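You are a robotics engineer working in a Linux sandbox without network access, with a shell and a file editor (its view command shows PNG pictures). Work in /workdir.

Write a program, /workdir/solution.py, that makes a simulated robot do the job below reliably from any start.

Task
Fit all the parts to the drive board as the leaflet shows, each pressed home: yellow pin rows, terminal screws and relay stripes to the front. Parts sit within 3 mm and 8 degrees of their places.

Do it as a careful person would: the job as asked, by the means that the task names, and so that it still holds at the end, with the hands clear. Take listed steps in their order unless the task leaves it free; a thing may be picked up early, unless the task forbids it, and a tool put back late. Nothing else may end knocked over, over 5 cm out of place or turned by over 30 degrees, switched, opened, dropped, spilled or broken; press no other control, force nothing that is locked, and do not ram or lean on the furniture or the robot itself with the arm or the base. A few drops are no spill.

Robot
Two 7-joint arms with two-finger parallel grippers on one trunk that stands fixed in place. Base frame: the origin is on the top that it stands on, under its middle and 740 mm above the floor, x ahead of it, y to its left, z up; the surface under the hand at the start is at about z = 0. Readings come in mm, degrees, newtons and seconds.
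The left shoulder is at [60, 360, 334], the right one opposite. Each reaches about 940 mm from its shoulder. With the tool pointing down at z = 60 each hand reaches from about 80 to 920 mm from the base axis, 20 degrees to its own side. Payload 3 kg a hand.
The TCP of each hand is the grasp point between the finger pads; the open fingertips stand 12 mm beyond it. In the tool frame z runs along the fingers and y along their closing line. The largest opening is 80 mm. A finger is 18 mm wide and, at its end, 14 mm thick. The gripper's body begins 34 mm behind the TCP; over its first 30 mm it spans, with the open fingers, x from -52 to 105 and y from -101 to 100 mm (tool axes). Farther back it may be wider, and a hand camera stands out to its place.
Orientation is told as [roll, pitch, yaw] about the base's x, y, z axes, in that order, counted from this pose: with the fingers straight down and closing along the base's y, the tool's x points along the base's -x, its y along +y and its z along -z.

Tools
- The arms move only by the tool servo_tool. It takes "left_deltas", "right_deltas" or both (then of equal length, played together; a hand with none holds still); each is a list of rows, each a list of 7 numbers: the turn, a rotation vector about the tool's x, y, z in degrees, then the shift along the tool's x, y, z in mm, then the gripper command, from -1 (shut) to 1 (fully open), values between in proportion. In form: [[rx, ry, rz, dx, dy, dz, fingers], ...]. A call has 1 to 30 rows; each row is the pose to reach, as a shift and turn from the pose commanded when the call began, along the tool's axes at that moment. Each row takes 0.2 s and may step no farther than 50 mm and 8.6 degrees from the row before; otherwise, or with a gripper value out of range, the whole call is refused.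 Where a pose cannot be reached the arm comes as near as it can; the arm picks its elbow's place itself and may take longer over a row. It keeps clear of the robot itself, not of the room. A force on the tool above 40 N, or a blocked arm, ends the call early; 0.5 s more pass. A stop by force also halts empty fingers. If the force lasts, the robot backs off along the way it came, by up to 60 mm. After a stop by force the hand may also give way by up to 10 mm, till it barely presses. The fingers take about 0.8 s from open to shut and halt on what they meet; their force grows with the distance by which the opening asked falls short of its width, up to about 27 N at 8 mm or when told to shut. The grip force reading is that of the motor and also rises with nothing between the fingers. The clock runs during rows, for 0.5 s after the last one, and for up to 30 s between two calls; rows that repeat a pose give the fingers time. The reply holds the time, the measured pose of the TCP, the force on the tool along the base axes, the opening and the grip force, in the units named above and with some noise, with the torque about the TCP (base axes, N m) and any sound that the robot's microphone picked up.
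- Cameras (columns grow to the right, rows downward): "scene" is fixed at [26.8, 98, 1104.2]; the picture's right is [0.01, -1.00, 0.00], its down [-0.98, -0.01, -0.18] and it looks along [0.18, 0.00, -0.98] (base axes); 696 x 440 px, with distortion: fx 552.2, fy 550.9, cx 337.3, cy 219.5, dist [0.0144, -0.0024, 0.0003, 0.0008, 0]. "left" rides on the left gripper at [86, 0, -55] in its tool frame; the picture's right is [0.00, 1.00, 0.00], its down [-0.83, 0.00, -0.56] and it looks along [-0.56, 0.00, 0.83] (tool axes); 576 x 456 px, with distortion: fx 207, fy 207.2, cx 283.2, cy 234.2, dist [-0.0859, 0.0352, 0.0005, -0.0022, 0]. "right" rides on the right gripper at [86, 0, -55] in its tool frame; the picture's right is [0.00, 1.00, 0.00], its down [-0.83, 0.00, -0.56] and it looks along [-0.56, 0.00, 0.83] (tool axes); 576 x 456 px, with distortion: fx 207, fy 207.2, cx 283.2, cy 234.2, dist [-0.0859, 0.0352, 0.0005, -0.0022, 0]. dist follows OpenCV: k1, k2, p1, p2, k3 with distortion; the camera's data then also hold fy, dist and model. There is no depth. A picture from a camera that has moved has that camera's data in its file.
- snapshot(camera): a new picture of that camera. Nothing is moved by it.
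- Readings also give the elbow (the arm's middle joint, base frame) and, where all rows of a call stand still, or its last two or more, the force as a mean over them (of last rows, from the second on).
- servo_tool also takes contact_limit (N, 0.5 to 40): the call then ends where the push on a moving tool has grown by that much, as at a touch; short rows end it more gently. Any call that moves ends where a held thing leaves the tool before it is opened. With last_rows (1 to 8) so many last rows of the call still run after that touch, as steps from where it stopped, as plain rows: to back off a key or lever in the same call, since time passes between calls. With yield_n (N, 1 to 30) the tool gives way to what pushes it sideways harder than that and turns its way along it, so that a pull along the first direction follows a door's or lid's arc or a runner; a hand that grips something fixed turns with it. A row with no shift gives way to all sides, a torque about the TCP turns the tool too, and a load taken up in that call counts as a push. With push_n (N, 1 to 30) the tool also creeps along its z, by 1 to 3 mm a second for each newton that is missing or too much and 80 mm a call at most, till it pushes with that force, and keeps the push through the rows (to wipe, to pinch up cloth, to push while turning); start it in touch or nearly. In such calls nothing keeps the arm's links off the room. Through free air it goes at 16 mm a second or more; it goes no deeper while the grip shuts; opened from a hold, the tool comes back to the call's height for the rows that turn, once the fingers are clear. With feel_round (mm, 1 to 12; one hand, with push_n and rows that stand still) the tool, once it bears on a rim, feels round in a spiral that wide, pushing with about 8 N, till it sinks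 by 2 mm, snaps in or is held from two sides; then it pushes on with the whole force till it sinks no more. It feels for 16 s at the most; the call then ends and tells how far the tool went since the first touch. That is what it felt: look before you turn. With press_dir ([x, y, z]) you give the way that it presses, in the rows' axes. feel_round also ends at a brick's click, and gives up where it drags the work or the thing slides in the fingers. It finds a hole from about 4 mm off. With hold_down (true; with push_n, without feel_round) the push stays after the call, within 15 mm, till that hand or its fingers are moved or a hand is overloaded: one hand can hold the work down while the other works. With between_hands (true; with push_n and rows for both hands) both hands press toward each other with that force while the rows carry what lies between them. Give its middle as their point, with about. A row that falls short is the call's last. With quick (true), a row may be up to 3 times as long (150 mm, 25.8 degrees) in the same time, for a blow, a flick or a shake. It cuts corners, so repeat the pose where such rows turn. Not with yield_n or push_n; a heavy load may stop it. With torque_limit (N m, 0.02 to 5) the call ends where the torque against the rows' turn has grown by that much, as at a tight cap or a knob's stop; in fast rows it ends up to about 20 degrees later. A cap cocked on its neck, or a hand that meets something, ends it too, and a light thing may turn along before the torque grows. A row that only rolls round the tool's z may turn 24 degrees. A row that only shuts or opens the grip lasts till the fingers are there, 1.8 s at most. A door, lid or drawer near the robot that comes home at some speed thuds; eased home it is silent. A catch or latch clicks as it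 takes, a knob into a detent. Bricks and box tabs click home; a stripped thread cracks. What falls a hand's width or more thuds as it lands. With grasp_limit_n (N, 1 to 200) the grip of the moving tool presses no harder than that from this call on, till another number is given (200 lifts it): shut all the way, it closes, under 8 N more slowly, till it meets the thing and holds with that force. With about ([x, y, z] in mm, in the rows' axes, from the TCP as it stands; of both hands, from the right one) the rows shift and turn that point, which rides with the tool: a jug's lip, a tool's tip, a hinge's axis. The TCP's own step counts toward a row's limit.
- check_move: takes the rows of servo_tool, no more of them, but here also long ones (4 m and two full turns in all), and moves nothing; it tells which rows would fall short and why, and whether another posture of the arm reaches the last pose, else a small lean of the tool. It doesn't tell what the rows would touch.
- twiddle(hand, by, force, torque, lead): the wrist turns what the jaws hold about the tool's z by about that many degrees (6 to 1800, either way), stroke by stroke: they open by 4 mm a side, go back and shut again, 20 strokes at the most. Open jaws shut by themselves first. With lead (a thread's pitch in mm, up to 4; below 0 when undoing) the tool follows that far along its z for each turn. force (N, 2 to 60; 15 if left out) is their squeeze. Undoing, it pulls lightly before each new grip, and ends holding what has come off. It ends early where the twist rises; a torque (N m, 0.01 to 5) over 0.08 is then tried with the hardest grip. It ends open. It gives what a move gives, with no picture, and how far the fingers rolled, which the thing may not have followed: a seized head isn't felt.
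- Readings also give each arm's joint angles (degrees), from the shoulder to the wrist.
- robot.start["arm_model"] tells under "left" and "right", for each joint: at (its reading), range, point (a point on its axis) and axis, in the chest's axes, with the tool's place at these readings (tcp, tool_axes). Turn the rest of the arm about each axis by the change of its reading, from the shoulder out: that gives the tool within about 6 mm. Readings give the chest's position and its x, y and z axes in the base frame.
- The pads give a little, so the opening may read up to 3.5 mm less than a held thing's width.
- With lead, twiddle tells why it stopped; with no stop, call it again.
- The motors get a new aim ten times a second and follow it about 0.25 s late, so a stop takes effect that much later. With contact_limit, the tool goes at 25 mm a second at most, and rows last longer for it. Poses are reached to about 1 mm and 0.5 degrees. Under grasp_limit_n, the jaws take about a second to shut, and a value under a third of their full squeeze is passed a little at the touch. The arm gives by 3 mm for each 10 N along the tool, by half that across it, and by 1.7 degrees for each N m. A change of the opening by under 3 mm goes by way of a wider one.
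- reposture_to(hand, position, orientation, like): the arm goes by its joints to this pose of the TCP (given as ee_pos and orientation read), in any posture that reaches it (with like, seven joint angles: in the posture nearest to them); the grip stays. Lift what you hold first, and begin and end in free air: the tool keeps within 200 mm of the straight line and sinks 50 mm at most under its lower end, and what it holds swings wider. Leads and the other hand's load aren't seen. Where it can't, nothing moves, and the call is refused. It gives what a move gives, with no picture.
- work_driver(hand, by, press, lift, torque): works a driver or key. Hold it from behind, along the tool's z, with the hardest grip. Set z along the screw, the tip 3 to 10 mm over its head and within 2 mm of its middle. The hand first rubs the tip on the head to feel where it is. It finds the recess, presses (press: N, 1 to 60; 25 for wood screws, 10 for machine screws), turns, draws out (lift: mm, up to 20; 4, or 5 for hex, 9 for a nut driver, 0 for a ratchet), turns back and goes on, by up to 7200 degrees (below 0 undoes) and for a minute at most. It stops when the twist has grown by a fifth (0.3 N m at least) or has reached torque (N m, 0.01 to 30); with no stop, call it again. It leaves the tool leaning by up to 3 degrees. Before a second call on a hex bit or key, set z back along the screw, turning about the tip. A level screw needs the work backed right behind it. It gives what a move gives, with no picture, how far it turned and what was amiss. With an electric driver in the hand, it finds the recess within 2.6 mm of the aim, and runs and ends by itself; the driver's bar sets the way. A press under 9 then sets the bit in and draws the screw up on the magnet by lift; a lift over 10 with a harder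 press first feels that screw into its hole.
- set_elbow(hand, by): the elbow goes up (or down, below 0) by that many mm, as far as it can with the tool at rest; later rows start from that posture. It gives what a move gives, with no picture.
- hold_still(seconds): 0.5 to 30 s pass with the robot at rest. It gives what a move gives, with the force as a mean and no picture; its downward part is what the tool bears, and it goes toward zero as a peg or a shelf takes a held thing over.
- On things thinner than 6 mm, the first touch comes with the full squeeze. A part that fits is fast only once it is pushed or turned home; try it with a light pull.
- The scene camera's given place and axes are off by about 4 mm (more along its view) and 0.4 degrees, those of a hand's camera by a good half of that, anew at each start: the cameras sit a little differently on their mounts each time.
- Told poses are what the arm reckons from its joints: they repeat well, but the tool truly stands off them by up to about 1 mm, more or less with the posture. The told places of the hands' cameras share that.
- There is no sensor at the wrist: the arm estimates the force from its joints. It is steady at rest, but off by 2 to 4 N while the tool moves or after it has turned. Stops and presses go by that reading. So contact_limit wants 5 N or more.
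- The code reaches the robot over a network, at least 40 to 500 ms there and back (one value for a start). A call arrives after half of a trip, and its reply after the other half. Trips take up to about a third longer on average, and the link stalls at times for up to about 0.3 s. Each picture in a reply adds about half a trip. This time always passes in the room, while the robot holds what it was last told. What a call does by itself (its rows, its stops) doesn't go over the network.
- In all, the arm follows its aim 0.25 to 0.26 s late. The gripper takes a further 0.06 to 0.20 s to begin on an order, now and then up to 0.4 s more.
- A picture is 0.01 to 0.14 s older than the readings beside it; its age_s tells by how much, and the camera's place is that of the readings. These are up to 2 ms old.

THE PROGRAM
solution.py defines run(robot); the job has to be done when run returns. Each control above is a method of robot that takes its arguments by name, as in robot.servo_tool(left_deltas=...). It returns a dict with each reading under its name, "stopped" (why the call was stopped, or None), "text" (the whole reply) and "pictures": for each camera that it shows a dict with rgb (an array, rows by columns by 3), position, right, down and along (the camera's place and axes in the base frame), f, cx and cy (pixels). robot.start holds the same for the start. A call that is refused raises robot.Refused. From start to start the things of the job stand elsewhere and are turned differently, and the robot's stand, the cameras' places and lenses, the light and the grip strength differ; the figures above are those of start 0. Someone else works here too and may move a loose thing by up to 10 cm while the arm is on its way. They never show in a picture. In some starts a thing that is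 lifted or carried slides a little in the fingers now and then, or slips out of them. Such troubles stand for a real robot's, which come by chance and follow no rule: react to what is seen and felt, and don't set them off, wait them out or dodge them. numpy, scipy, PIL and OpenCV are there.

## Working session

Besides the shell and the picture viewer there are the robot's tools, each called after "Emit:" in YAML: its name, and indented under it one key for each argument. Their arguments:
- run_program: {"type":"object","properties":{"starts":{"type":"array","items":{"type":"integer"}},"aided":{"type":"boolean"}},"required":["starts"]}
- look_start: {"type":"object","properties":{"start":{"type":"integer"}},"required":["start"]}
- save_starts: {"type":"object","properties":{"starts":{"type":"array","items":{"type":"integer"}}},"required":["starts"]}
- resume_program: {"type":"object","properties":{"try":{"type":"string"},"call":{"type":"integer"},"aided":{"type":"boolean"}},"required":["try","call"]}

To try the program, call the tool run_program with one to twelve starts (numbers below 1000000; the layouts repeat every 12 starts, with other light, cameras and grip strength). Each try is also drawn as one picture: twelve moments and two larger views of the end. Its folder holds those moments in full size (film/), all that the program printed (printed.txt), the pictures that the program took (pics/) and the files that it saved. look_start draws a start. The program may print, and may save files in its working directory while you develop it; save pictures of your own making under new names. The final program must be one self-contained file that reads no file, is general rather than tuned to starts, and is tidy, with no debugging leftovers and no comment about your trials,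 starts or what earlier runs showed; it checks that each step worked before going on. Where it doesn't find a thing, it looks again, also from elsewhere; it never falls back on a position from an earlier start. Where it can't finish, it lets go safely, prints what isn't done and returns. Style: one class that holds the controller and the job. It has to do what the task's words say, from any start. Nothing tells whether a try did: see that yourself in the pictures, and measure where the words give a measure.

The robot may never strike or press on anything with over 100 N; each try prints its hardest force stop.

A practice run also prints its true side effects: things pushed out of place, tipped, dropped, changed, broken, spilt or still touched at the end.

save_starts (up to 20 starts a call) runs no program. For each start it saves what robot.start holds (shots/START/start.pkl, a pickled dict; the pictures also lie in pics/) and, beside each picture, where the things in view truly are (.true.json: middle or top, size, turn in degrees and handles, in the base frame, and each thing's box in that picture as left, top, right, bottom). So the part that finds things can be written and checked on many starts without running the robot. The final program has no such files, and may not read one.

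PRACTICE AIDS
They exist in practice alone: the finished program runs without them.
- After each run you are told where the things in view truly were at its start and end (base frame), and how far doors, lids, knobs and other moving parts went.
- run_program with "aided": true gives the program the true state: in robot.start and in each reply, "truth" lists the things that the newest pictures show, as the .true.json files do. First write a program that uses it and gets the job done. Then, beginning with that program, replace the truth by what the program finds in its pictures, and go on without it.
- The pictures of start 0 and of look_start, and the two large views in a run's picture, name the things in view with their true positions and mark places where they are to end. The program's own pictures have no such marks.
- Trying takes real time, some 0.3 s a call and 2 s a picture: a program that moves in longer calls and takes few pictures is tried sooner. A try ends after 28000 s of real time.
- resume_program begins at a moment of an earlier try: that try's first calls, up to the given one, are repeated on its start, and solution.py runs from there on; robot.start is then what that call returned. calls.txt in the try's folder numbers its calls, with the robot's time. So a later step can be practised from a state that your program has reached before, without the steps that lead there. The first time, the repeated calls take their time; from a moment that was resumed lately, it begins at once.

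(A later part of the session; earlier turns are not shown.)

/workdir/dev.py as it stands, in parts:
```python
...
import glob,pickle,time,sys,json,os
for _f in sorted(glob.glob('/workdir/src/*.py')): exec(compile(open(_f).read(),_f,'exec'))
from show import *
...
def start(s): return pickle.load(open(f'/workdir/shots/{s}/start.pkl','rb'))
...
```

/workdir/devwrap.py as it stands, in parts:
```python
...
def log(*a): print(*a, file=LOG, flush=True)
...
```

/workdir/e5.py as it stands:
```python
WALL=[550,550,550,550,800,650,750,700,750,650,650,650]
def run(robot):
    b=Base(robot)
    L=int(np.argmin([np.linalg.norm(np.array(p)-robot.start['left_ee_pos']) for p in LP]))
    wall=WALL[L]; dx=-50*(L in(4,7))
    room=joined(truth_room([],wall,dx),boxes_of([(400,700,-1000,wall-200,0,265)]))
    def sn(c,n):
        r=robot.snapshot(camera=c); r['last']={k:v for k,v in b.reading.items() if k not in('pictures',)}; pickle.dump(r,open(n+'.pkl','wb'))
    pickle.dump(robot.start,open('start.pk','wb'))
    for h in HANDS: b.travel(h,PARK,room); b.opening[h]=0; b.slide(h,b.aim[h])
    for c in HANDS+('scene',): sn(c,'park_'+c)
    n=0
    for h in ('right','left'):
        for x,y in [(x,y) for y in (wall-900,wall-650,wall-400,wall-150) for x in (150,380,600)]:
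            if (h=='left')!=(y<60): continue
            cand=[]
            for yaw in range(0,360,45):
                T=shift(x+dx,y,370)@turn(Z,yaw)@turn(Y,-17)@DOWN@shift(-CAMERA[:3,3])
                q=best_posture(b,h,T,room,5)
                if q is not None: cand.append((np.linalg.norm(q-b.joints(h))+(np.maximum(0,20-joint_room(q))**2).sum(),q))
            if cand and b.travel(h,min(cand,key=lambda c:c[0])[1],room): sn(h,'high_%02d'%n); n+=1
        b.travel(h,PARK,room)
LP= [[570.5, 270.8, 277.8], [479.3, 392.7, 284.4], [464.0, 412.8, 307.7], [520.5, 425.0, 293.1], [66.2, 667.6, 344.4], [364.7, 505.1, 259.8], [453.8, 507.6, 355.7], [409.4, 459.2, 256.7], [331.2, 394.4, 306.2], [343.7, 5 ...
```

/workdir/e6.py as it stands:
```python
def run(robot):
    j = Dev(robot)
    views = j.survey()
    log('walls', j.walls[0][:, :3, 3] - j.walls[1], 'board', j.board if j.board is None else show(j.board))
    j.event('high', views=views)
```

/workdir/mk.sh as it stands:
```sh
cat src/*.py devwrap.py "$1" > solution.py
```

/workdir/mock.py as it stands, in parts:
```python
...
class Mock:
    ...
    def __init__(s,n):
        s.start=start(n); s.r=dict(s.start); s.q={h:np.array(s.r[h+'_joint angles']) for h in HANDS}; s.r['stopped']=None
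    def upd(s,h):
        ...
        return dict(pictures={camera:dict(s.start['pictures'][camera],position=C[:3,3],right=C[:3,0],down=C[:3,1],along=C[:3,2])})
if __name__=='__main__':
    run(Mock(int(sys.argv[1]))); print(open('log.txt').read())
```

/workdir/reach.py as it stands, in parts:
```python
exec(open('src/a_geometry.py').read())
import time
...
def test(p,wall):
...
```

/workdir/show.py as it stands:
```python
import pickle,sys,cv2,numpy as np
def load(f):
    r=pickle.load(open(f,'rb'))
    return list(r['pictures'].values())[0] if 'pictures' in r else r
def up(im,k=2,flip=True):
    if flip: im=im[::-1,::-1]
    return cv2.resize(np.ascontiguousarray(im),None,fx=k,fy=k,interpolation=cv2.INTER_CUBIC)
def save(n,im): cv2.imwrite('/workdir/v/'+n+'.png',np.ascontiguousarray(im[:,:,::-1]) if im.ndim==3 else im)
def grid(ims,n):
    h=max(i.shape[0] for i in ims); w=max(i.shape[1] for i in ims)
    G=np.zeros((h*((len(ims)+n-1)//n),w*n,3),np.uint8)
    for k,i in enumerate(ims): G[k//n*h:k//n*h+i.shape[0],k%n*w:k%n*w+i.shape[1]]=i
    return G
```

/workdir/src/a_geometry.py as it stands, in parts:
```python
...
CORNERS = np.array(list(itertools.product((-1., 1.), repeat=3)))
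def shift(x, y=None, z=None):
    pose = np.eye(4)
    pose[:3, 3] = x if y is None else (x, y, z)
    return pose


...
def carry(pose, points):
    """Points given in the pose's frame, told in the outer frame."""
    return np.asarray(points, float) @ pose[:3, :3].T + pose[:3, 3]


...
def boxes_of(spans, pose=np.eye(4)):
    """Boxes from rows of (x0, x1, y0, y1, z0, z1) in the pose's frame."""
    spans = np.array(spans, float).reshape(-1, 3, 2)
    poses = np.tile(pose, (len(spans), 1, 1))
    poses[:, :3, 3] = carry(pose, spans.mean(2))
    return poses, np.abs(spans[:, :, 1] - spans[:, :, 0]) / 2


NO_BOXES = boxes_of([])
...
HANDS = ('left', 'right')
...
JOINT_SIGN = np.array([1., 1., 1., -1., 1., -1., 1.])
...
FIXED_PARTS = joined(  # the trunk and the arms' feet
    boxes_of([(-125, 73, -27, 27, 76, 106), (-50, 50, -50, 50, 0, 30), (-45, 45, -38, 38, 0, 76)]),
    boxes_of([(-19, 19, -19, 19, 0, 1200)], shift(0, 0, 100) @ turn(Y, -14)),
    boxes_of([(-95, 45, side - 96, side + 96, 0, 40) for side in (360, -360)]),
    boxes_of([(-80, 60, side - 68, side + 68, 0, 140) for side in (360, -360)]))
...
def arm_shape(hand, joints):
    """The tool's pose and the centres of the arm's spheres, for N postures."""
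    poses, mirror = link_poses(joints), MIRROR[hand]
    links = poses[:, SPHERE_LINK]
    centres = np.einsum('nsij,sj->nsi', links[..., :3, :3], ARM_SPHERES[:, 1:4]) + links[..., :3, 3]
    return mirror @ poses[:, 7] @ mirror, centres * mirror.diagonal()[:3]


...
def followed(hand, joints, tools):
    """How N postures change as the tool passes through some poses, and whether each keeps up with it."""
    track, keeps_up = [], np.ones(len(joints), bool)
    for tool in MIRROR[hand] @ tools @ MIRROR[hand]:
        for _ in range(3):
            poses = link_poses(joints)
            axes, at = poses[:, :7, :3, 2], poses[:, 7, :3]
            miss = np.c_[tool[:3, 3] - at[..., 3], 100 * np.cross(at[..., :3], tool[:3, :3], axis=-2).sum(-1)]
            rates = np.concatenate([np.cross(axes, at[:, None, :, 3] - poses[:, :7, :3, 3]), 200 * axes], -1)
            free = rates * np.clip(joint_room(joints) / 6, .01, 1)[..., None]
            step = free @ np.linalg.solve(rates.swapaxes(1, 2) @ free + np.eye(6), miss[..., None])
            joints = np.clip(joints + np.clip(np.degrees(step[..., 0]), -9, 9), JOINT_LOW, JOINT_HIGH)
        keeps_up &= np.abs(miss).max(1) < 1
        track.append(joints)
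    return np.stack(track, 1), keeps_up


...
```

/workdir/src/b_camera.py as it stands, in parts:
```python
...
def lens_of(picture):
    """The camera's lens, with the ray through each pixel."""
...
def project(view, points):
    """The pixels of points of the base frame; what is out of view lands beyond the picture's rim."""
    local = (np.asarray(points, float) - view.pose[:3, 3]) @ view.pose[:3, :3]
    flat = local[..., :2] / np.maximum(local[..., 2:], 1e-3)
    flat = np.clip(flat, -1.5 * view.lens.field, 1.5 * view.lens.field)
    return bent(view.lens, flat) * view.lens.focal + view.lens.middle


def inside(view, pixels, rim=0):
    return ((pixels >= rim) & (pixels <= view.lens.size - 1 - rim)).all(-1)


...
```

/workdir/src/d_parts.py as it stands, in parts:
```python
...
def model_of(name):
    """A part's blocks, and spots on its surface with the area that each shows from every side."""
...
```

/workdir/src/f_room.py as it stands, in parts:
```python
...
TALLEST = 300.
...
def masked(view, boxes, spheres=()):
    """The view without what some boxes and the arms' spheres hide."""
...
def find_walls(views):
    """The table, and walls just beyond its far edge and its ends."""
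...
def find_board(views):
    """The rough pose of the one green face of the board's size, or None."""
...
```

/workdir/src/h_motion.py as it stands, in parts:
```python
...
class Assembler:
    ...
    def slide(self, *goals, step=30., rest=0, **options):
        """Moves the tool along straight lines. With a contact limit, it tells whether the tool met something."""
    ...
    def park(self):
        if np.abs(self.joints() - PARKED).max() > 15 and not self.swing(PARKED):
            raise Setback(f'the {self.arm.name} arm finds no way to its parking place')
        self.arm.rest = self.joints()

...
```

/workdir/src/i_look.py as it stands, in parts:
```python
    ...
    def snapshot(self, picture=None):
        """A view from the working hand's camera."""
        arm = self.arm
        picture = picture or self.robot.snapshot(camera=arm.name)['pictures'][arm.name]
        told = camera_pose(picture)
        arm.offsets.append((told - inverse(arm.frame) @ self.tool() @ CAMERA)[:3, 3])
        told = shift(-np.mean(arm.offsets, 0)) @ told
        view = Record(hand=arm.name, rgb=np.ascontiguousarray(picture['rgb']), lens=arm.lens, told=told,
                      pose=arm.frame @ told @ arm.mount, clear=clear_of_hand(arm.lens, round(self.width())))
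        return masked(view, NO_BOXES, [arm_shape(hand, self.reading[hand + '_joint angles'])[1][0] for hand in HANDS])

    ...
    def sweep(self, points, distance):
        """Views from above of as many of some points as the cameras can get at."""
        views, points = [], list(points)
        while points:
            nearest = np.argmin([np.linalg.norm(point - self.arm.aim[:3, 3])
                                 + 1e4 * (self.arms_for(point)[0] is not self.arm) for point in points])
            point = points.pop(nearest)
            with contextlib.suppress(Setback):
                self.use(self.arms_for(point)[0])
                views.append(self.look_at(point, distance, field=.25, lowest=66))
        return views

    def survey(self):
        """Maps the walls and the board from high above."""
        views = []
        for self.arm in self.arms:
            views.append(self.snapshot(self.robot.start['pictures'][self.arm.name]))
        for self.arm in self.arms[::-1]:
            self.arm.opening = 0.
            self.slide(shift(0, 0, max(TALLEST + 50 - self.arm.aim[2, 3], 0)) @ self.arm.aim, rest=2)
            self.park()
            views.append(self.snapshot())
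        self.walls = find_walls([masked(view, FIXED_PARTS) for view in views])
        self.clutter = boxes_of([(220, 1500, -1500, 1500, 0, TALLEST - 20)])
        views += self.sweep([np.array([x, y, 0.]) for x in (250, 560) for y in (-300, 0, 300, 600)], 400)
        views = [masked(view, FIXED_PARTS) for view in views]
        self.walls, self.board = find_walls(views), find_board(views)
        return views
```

```bash
cd /workdir && python3 - <<'E'
p='dev.py'; s=open(p).read()
s=s.replace("for _f in sorted(glob.glob('/workdir/src/*.py')): exec(compile(open(_f).read(),_f,'exec'))","_s=''.join(open(_f).read() for _f in sorted(glob.glob('/workdir/src/*.py'))); open('/tmp/all.py','w').write(_s); exec(compile(_s,'/tmp/all.py','exec'))")
s+='''
WALL=[550,550,550,550,800,650,750,700,750,650,650,650]
def loadall(f):
    out=[]; f=open(f,'rb')
    while True:
        try: out.append(pickle.load(f))
        except Exception: return out
def events(d,kind=None):
    "events of a run folder, views restored"
    st=pickle.load(open(d+'/tape.pk','rb'))[3]
    lens={h:lens_of(dict(st['pictures'][h],rgb=np.zeros((456,576,3)))) for h in HANDS}
    def fat(x):
        if isinstance(x,dict) and 'view' in x: return Record(number=x['view'],hand=x['hand'],pose=x['pose'],told=x['told'],clear=cv2.imdecode(x['clear'],0),lens=lens[x['hand']],rgb=np.ascontiguousarray(cv2.imread('%s/pics/%03d_%s.png'%(d,x['view'],x['hand']))[...,::-1]))
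        if isinstance(x,dict) and 'model' in x: return model_of(x['model'])
        if isinstance(x,Record): return Record(**{k:fat(v) for k,v in vars(x).items()})
        if isinstance(x,(list,tuple)): return type(x)(fat(v) for v in x)
        return x
    return [fat(e) for e in loadall(d+'/events.pk') if kind is None or e.kind==kind]
def wire(v,B,k=2,im=None,col=(255,0,255)):
    if im is None: im=cv2.resize((255*(v.rgb/255)**.6).astype(np.uint8),None,fx=k,fy=k,interpolation=cv2.INTER_CUBIC)
    for P,h in zip(*B):
        C=carry(P,CORNERS*h)
        for i in range(8):
            for j in range(i):
                if abs(CORNERS[i]-CORNERS[j]).sum()==2:
                    px=project(v,np.linspace(C[i],C[j],int(np.linalg.norm(C[i]-C[j])/1.5)+12)); px=((px[inside(v,px)]+.5)*k).astype(int); im[px[:,1],px[:,0]]=col
    return im
def rundirs(n): return sorted(glob.glob('/workdir/runs/%03d_start*'%n),key=lambda d:int(d.split('start')[-1])%12)
def startno(d): return int(d.split('start')[-1])
'''
open(p,'w').write(s)
E
time python3 mock.py 4 | cut -c1-170;  python3 mock.py 0 | cut -c1-170
```

```text
  #1 servo r 4 [416.4, -129.6, 253.7] [28.6, -38.1, -9.8] [26, -15, 7, 174, -1, -25, 35] dq 1.0 F [0.0, 0.0, 0.0] w 0.0 0.0  t 0.0 0 0 {'arm_model': {'left': {'at': [-88.
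  #2 repos r 0 [554.6, -157.3, 410.6] [9.8, -41.6, -4.7] [11, -20, 11, 144, -18, 15, 39] dq 0.0 F [0.0, 0.0, 0.0] w 0.0 0.0  t 0.0 0 0 {'arm_model': {'left': {'at': [-88.
  #3 repos r 0 [584.0, -281.0, 534.5] [-3.7, -22.7, -5.3] [5, -18, 5, 115, -9, 62, 20] dq 0.0 F [0.0, 0.0, 0.0] w 0.0 0.0  t 0.0 0 0 {'arm_model': {'left': {'at': [-88.32
  #4 repos r 0 [478.5, -360.0, 662.4] [-0.0, 0.0, 0.0] [0, -15, 0, 85, 0, 110, 0] dq 0.0 F [0.0, 0.0, 0.0] w 0.0 0.0  t 0.0 0 0 {'arm_model': {'left': {'at': [-88.32, -45
  #6 servo l 3 [66.2, 719.9, 479.8] [62.4, -1.0, -0.4] [-89, -66, 0, 174, -1, 10, -88] dq 0.0 F [0.0, 0.0, 0.0] w 0.0 0.0  t 0.0 0 0 {'arm_model': {'left': {'at': [-88.32
  #7 repos l 0 [41.4, 773.7, 614.6] [47.1, -22.0, 12.9] [-85, -50, -7, 140, 1, 39, -70] dq 0.0 F [0.0, 0.0, 0.0] w 0.0 0.0  t 0.0 0 0 {'arm_model': {'left': {'at': [-88.3
  #8 repos l 0 [359.4, 673.3, 641.5] [13.0, -22.1, 8.3] [-42, -32, -3, 113, 1, 74, -35] dq 0.0 F [0.0, 0.0, 0.0] w 0.0 0.0  t 0.0 0 0 {'arm_model': {'left': {'at': [-88.3
  #9 repos l 0 [478.5, 360.0, 662.4] [0.0, 0.0, -0.0] [0, -15, 0, 85, 0, 110, 0] dq 0.0 F [0.0, 0.0, 0.0] w 0.0 0.0  t 0.0 0 0 {'arm_model': {'left': {'at': [-88.32, -45.
SETBACK the left camera cannot get a view
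SETBACK the left camera cannot get a view
SETBACK the left camera cannot get a view
SETBACK the left camera cannot get a view
SETBACK the left camera cannot get a view
SETBACK the left camera cannot get a view
SETBACK the right camera cannot get a view
SETBACK the right camera cannot get a view
walls [[ -900. -1500.  -200.]
 [  689. -1500.     0.]
 [ -900.   794.     0.]
 [ -900. -1500.     0.]] board None

  #1 servo r 3 [552.5, -250.3, 350.5] [0.1, -0.0, -0.0] [7, -8, 6, 125, 1, 63, 12] dq 8.0 F [0.0, 0.0, 0.0] w 0.0 0.0  t 0.0 0 0 {'arm_model': {'left': {'at': [5.55, -1.3
  #2 repos r 0 [478.5, -360.0, 662.4] [-0.0, 0.0, 0.0] [0, -15, 0, 85, 0, 110, 0] dq 0.0 F [0.0, 0.0, 0.0] w 0.0 0.0  t 0.0 0 0 {'arm_model': {'left': {'at': [5.55, -1.34
  #4 servo l 5 [464.1, 347.4, 419.3] [-20.6, -69.8, 25.6] [-38, -47, 24, 174, -41, -33, 55] dq 1.0 F [0.0, 0.0, 0.0] w 0.0 0.1  t 0.0 0 0 {'arm_model': {'left': {'at': [5
  #5 repos l 0 [555.6, 476.6, 497.9] [22.3, -59.2, 15.9] [-43, -35, 27, 144, -46, 15, 55] dq 0.0 F [0.0, 0.0, 0.0] w 0.0 0.1  t 0.0 0 0 {'arm_model': {'left': {'at': [5.5
  #6 repos l 0 [551.7, 471.9, 606.7] [16.8, -35.1, 24.5] [-22, -25, 13, 115, -23, 62, 27] dq 0.0 F [0.0, 0.0, 0.0] w 0.0 0.1  t 0.0 0 0 {'arm_model': {'left': {'at': [5.5
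  #7 repos l 0 [478.5, 360.0, 662.4] [0.0, 0.0, -0.0] [0, -15, 0, 85, 0, 110, 0] dq 0.0 F [0.0, 0.0, 0.0] w 0.0 0.1  t 0.0 0 0 {'arm_model': {'left': {'at': [5.55, -1.34,
SETBACK the left camera cannot get a view
SETBACK the left camera cannot get a view
SETBACK the left camera cannot get a view
SETBACK the left camera cannot get a view
SETBACK the left camera cannot get a view
SETBACK the left camera cannot get a view
SETBACK the right camera cannot get a view
SETBACK the right camera cannot get a view
walls [[ -900. -1500.  -200.]
 [  737. -1500.     0.]
 [ -900.   942.     0.]
 [ -900. -1500.     0.]] board None

real	0m1.497s
user	0m1.310s
sys	0m0.178s
```

```bash
cd /workdir && python3 - <<'E'
p='src/a_geometry.py'; s=open(p).read()
s=s.replace("axes, at = poses[:, :7, :3, 2], poses[:, 7, :3]","axes, at = poses[:, :7, :3, 2] * JOINT_SIGN[:, None], poses[:, 7, :3]")
open(p,'w').write(s)
p='src/i_look.py'; s=open(p).read()
i=s.index("    def survey")
s=s[:i]+'''    def survey(self):
        """Maps the walls and the board from high above."""
        views = []
        for self.arm in self.arms:
            views.append(self.snapshot(self.robot.start['pictures'][self.arm.name]))
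        self.walls = find_walls(views)
        for self.arm in self.arms:
            self.arm.opening = 0.
            self.slide(shift(0, 0, max(TALLEST + 50 - self.arm.aim[2, 3], 0)) @ self.arm.aim, rest=3)
            self.park()
            views.append(self.snapshot())
        self.walls = find_walls(views)
        self.clutter = boxes_of([(220, 1500, -1500, 1500, 0, TALLEST - 20)])
        views += self.sweep([np.array([x, y, TALLEST]) for x in (250, 530) for y in (-300, -40, 220, 480)], 110)
        self.walls, self.board = find_walls(views), find_board(views)
        return views
'''
s=s.replace("return masked(view, NO_BOXES, [arm_shape(hand, self.reading[hand + '_joint angles'])[1][0] for hand in HANDS])","spheres = [arm_shape(hand, self.reading[hand + '_joint angles'])[1][0] for hand in HANDS]\n        return masked(view, FIXED_PARTS, spheres)")
open(p,'w').write(s)
p='mock.py'; s=open(p).read()
s=s.replace("s.r['stopped']=None","s.r['stopped']=None; s.r.pop('arm_model')")
s=s.replace("if __name__=='__main__':\n","if __name__=='__main__':\n    _w=[550,550,550,550,800,650,750,700,750,650,650,650][int(sys.argv[1])%12]; find_walls=lambda v:boxes_of([(-900,1500,-1500,1500,-200,0),(730-50*(_w in(700,800)),1500,-1500,1500,0,2000),(-900,1500,_w,1500,0,2000)])\n")
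open(p,'w').write(s)
E
sh mk.sh e6.py; time python3 mock.py 4 | cut -c1-130;  python3 mock.py 0 | cut -c1-130
```

```text
  #1 servo l 4 [66.7, 667.6, 350.0] [-0.0, -0.0, -0.0] [-88, -46, 0, 156, 0, 70, -89] dq 0.0 F [0.0, 0.0, 0.0] w 0.0 0.0  t 0.0 0 
  #2 servo l 2 [66.7, 639.0, 364.3] [-0.0, -0.0, -0.0] [-88, -53, 0, 158, 0, 75, -88] dq 0.0 F [0.0, 0.0, 0.0] w 0.0 0.0  t 0.0 0 
  #3 repos l 0 [378.5, 542.7, 535.4] [-3.0, -2.2, -8.5] [-34, -33, 2, 120, 5, 93, -41] dq 0.0 F [0.0, 0.0, 0.0] w 0.0 0.0  t 0.0 0
  #4 repos l 0 [478.5, 360.0, 662.4] [0.0, 0.0, -0.0] [0, -15, 0, 85, 0, 110, 0] dq 0.0 F [0.0, 0.0, 0.0] w 0.0 0.0  t 0.0 0 0 
  #6 servo r 5 [638.4, 27.8, 349.2] [-0.1, 0.2, 0.1] [30, 27, 5, 78, -3, 75, 35] dq 0.0 F [0.0, 0.0, 0.0] w 0.0 0.0  t 0.0 0 0 
  #7 servo r 3 [574.0, 27.8, 381.4] [-0.1, 0.2, 0.1] [31, 16, 7, 90, -2, 74, 38] dq 0.0 F [0.0, 0.0, 0.0] w 0.0 0.0  t 0.0 0 0 
  #8 repos r 0 [567.4, -31.2, 470.4] [-2.0, 1.0, -3.4] [27, 10, 7, 85, -2, 87, 38] dq 0.0 F [0.0, 0.0, 0.0] w 0.0 0.0  t 0.0 0 0 
  #9 repos r 0 [478.5, -360.0, 662.4] [-0.0, 0.0, 0.0] [0, -15, 0, 85, 0, 110, 0] dq 0.0 F [0.0, 0.0, 0.0] w 0.0 0.0  t 0.0 0 0 
  #11 servo r 12 [579.1, -314.2, 348.2] [0.0, -0.0, -0.0] [2, -5, 3, 122, 0, 63, 5] dq 0.0 F [0.0, 0.0, 0.0] w 0.0 0.0  t 0.0 0 1 
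  #13 servo r 9 [593.7, -64.3, 350.4] [0.0, -0.0, -0.0] [15, 10, 16, 103, -3, 67, 31] dq 0.0 F [0.0, 0.0, 0.0] w 0.0 0.0  t 0.0 0 
  #15 servo r 10 [314.2, -64.4, 350.5] [0.0, -0.0, -0.0] [25, -31, 22, 144, 12, 65, 39] dq 0.0 F [0.0, 0.0, 0.0] w 0.0 0.0  t 0.0 
  #17 servo r 9 [298.9, 195.5, 346.1] [0.0, -0.0, 0.0] [29, 12, 41, 104, -9, 67, 73] dq 0.0 F [0.0, 0.0, 0.0] w 0.0 0.0  t 0.0 0 1
  #19 repos r 0 [478.5, -360.0, 662.4] [-0.0, 0.0, 0.0] [0, -15, 0, 85, 0, 110, 0] dq 0.0 F [0.0, 0.0, 0.0] w 0.0 0.0  t 0.0 0 1 
  #20 servo l 12 [585.7, 240.9, 349.2] [-0.0, -0.0, 0.0] [5, -2, 8, 119, 0, 64, 13] dq 0.0 F [0.0, 0.0, 0.0] w 0.0 0.0  t 0.0 0 1 
  #22 servo l 8 [584.5, 460.4, 349.0] [-0.0, -0.0, 0.0] [-6, -3, -4, 120, 0, 63, -11] dq 0.0 F [0.0, 0.0, 0.0] w 0.0 0.0  t 0.0 0 
  #24 servo l 10 [314.4, 455.7, 350.6] [0.0, -0.0, -0.0] [-12, -55, -7, 160, -6, 74, -15] dq 0.0 F [0.0, 0.0, 0.0] w 0.0 0.0  t 0.
  #26 repos l 0 [497.3, 164.8, 425.3] [5.7, -2.7, 0.9] [23, -15, 3, 121, -6, 74, 29] dq 0.0 F [0.0, 0.0, 0.0] w 0.0 0.0  t 0.0 1 1
  #27 repos l 0 [307.4, -280.4, 349.9] [-0.0, 0.0, -0.0] [59, 25, 13, 82, -6, 74, 72] dq 0.0 F [0.0, 0.0, 0.0] w 0.0 0.0  t 0.0 1 
walls [[ -900. -1500.  -200.]
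 [  680. -1500.     0.]
 [ -900.   800.     0.]] board None

  #1 servo l 6 [570.7, 270.7, 349.7] [0.0, 0.1, 0.1] [5, -6, 4, 122, 0, 63, 10] dq 0.0 F [0.0, 0.0, 0.0] w 0.0 0.1  t 0.0 0 0 
  #2 repos l 0 [478.5, 360.0, 662.4] [0.0, 0.0, -0.0] [0, -15, 0, 85, 0, 110, 0] dq 0.0 F [0.0, 0.0, 0.0] w 0.0 0.1  t 0.0 0 0 
  #4 servo r 4 [552.5, -250.3, 350.5] [0.1, -0.0, -0.0] [7, -8, 6, 125, 1, 63, 12] dq 0.0 F [0.0, 0.0, 0.0] w 0.0 0.0  t 0.0 0 0 
  #5 repos r 0 [478.5, -360.0, 662.4] [-0.0, 0.0, 0.0] [0, -15, 0, 85, 0, 110, 0] dq 0.0 F [0.0, 0.0, 0.0] w 0.0 0.0  t 0.0 0 0 
  #7 servo r 12 [576.8, -305.4, 348.2] [0.0, -0.0, -0.0] [2, -5, 4, 122, 0, 63, 6] dq 0.0 F [0.0, 0.0, 0.0] w 0.0 0.0  t 0.0 0 0 
  #9 servo r 9 [593.7, -64.4, 350.4] [0.0, -0.0, -0.0] [14, 10, 16, 103, -3, 67, 31] dq 0.0 F [0.0, 0.0, 0.0] w 0.0 0.0  t 0.0 0 0
  #11 servo r 10 [313.8, -41.5, 353.2] [0.0, -0.0, -0.0] [25, -28, 24, 141, 12, 65, 41] dq 0.0 F [0.0, 0.0, 0.0] w 0.0 0.0  t 0.0 
  #13 servo r 9 [303.3, 200.9, 348.8] [0.0, -0.0, 0.0] [30, 13, 40, 103, -9, 68, 73] dq 0.0 F [0.0, 0.0, 0.0] w 0.0 0.0  t 0.0 0 1
  #15 repos r 0 [478.5, -360.0, 662.4] [-0.0, 0.0, 0.0] [0, -15, 0, 85, 0, 110, 0] dq 0.0 F [0.0, 0.0, 0.0] w 0.0 0.0  t 0.0 0 1 
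  #16 servo l 12 [585.3, 242.6, 348.7] [-0.0, -0.0, 0.0] [4, -2, 8, 119, 0, 64, 12] dq 0.0 F [0.0, 0.0, 0.0] w 0.0 0.1  t 0.0 0 1 
  #18 servo l 7 [579.5, 418.7, 323.9] [8.7, 20.7, -29.9] [-2, 4, 2, 114, -18, 77, -25] dq 0.0 F [0.0, 0.0, 0.0] w 0.0 0.1  t 0.0 0
  #20 servo l 9 [311.9, 444.8, 328.5] [8.7, 20.7, -29.9] [-4, -46, -1, 159, -20, 81, -30] dq 0.0 F [0.0, 0.0, 0.0] w 0.0 0.1  t 0.
  #22 servo l 26 [306.6, -324.4, 327.2] [-5.4, 22.3, -23.3] [50, 55, 37, 42, -8, 100, 52] dq 0.0 F [0.0, 0.0, 0.0] w 0.0 0.1  t 0.
walls [[ -900. -1500.  -200.]
 [  730. -1500.     0.]
 [ -900.   550.     0.]] board None

real	0m2.100s
user	0m1.937s
sys	0m0.190s
```

```bash
cd /workdir && sed -i 's/field=.25, lowest=66/field=.1, lowest=81/; s/for x in (250, 530) for y in (-300, -40, 220, 480)/for x in (230, 530) for y in (-320, -60, 200, 460)/' src/i_look.py
sh mk.sh e6.py; python3 mock.py 7 | cut -c1-130 | tail -22
```

```text
  #12 servo r 1 [527.5, -127.0, 354.1] [5.6, 12.4, -89.5] [-1, -11, 24, 130, 18, 52, 103] dq 0.0 F [0.0, 0.0, 0.0] w 0.0 0.0  t 0.
  #13 repos r 0 [349.1, -109.2, 404.9] [4.5, 12.6, -88.1] [-5, -48, 33, 145, 36, 72, 100] dq 0.0 F [0.0, 0.0, 0.0] w 0.0 0.0  t 0.
  #14 repos r 0 [235.1, -117.3, 353.5] [5.6, 12.4, -89.5] [-9, -84, 43, 160, 55, 92, 96] dq 0.0 F [0.0, 0.0, 0.0] w 0.0 0.0  t 0.0
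  #15 servo r 1 [235.2, -117.3, 337.5] [5.6, 12.4, -89.5] [-8, -85, 45, 162, 57, 91, 96] dq 0.0 F [0.0, 0.0, 0.0] w 0.0 0.0  t 0.0
  #17 servo r 1 [235.2, -117.3, 353.5] [5.6, 12.4, -89.5] [-9, -84, 43, 160, 55, 92, 96] dq 0.0 F [0.0, 0.0, 0.0] w 0.0 0.0  t 0.0
  #18 repos r 0 [217.7, -49.8, 463.6] [2.9, -21.5, 93.2] [49, -49, 5, 146, 21, 69, -46] dq 0.0 F [0.0, 0.0, 0.0] w 0.0 0.0  t 0.0 
  #19 repos r 0 [226.2, 134.0, 353.9] [5.6, 12.4, -89.5] [107, -14, -34, 132, -13, 47, -189] dq 0.0 F [0.0, 0.0, 0.0] w 0.0 0.0  t
  #20 servo r 1 [226.2, 134.0, 337.9] [5.6, 12.4, -89.5] [107, -13, -34, 134, -13, 44, -189] dq 0.0 F [0.0, 0.0, 0.0] w 0.0 0.0  t
  #22 servo r 1 [226.2, 133.9, 353.9] [5.6, 12.4, -89.5] [107, -14, -34, 132, -13, 47, -189] dq 0.0 F [0.0, 0.0, 0.0] w 0.0 0.0  t
  #23 repos r 0 [485.3, 36.0, 508.1] [-2.7, 8.5, 161.1] [53, 0, -8, 94, -7, 80, -115] dq 0.0 F [0.0, 0.0, 0.0] w 0.0 0.0  t 0.0 0 
  #24 repos r 0 [235.0, 402.2, 353.6] [5.6, 12.4, -89.5] [61, 40, 26, 65, -21, 66, -183] dq 0.0 F [0.0, 0.0, 0.0] w 0.0 0.0  t 0.0
  #25 servo r 1 [234.9, 402.3, 337.6] [5.6, 12.4, -89.5] [61, 40, 26, 67, -22, 64, -183] dq 0.0 F [0.0, 0.0, 0.0] w 0.0 0.0  t 0.0
  #27 servo r 1 [234.9, 402.3, 353.6] [5.6, 12.4, -89.5] [61, 40, 26, 65, -21, 66, -183] dq 0.0 F [0.0, 0.0, 0.0] w 0.0 0.0  t 0.0
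  #28 repos r 0 [407.8, 122.4, 460.5] [-1.0, 9.0, 103.6] [34, 11, 26, 86, -12, 90, -44] dq 0.0 F [0.0, 0.0, 0.0] w 0.0 0.0  t 0.0 
  #29 repos r 0 [478.5, -360.0, 662.4] [-0.0, 0.0, 0.0] [0, -15, 0, 85, 0, 110, 0] dq 0.0 F [0.0, 0.0, 0.0] w 0.0 0.0  t 0.0 1 1 
  #30 servo l 12 [547.9, 403.0, 335.0] [1.1, 14.2, -62.0] [5, -7, -5, 125, -15, 68, -56] dq 0.0 F [0.0, 0.0, 0.0] w 0.0 0.0  t 0.0
  #32 servo l 9 [547.7, 142.1, 339.8] [1.1, 14.2, -62.0] [18, 4, 10, 111, -10, 77, -31] dq 0.0 F [0.0, 0.0, 0.0] w 0.0 0.0  t 0.0 
  #34 servo l 18 [295.5, -335.1, 331.9] [-3.2, 18.2, -16.0] [56, 48, 22, 48, 1, 94, 57] dq 0.0 F [0.0, 0.0, 0.0] w 0.0 0.0  t 0.0 
walls [[ -900. -1500.  -200.]
 [  680. -1500.     0.]
 [ -900.   700.     0.]] board None
```

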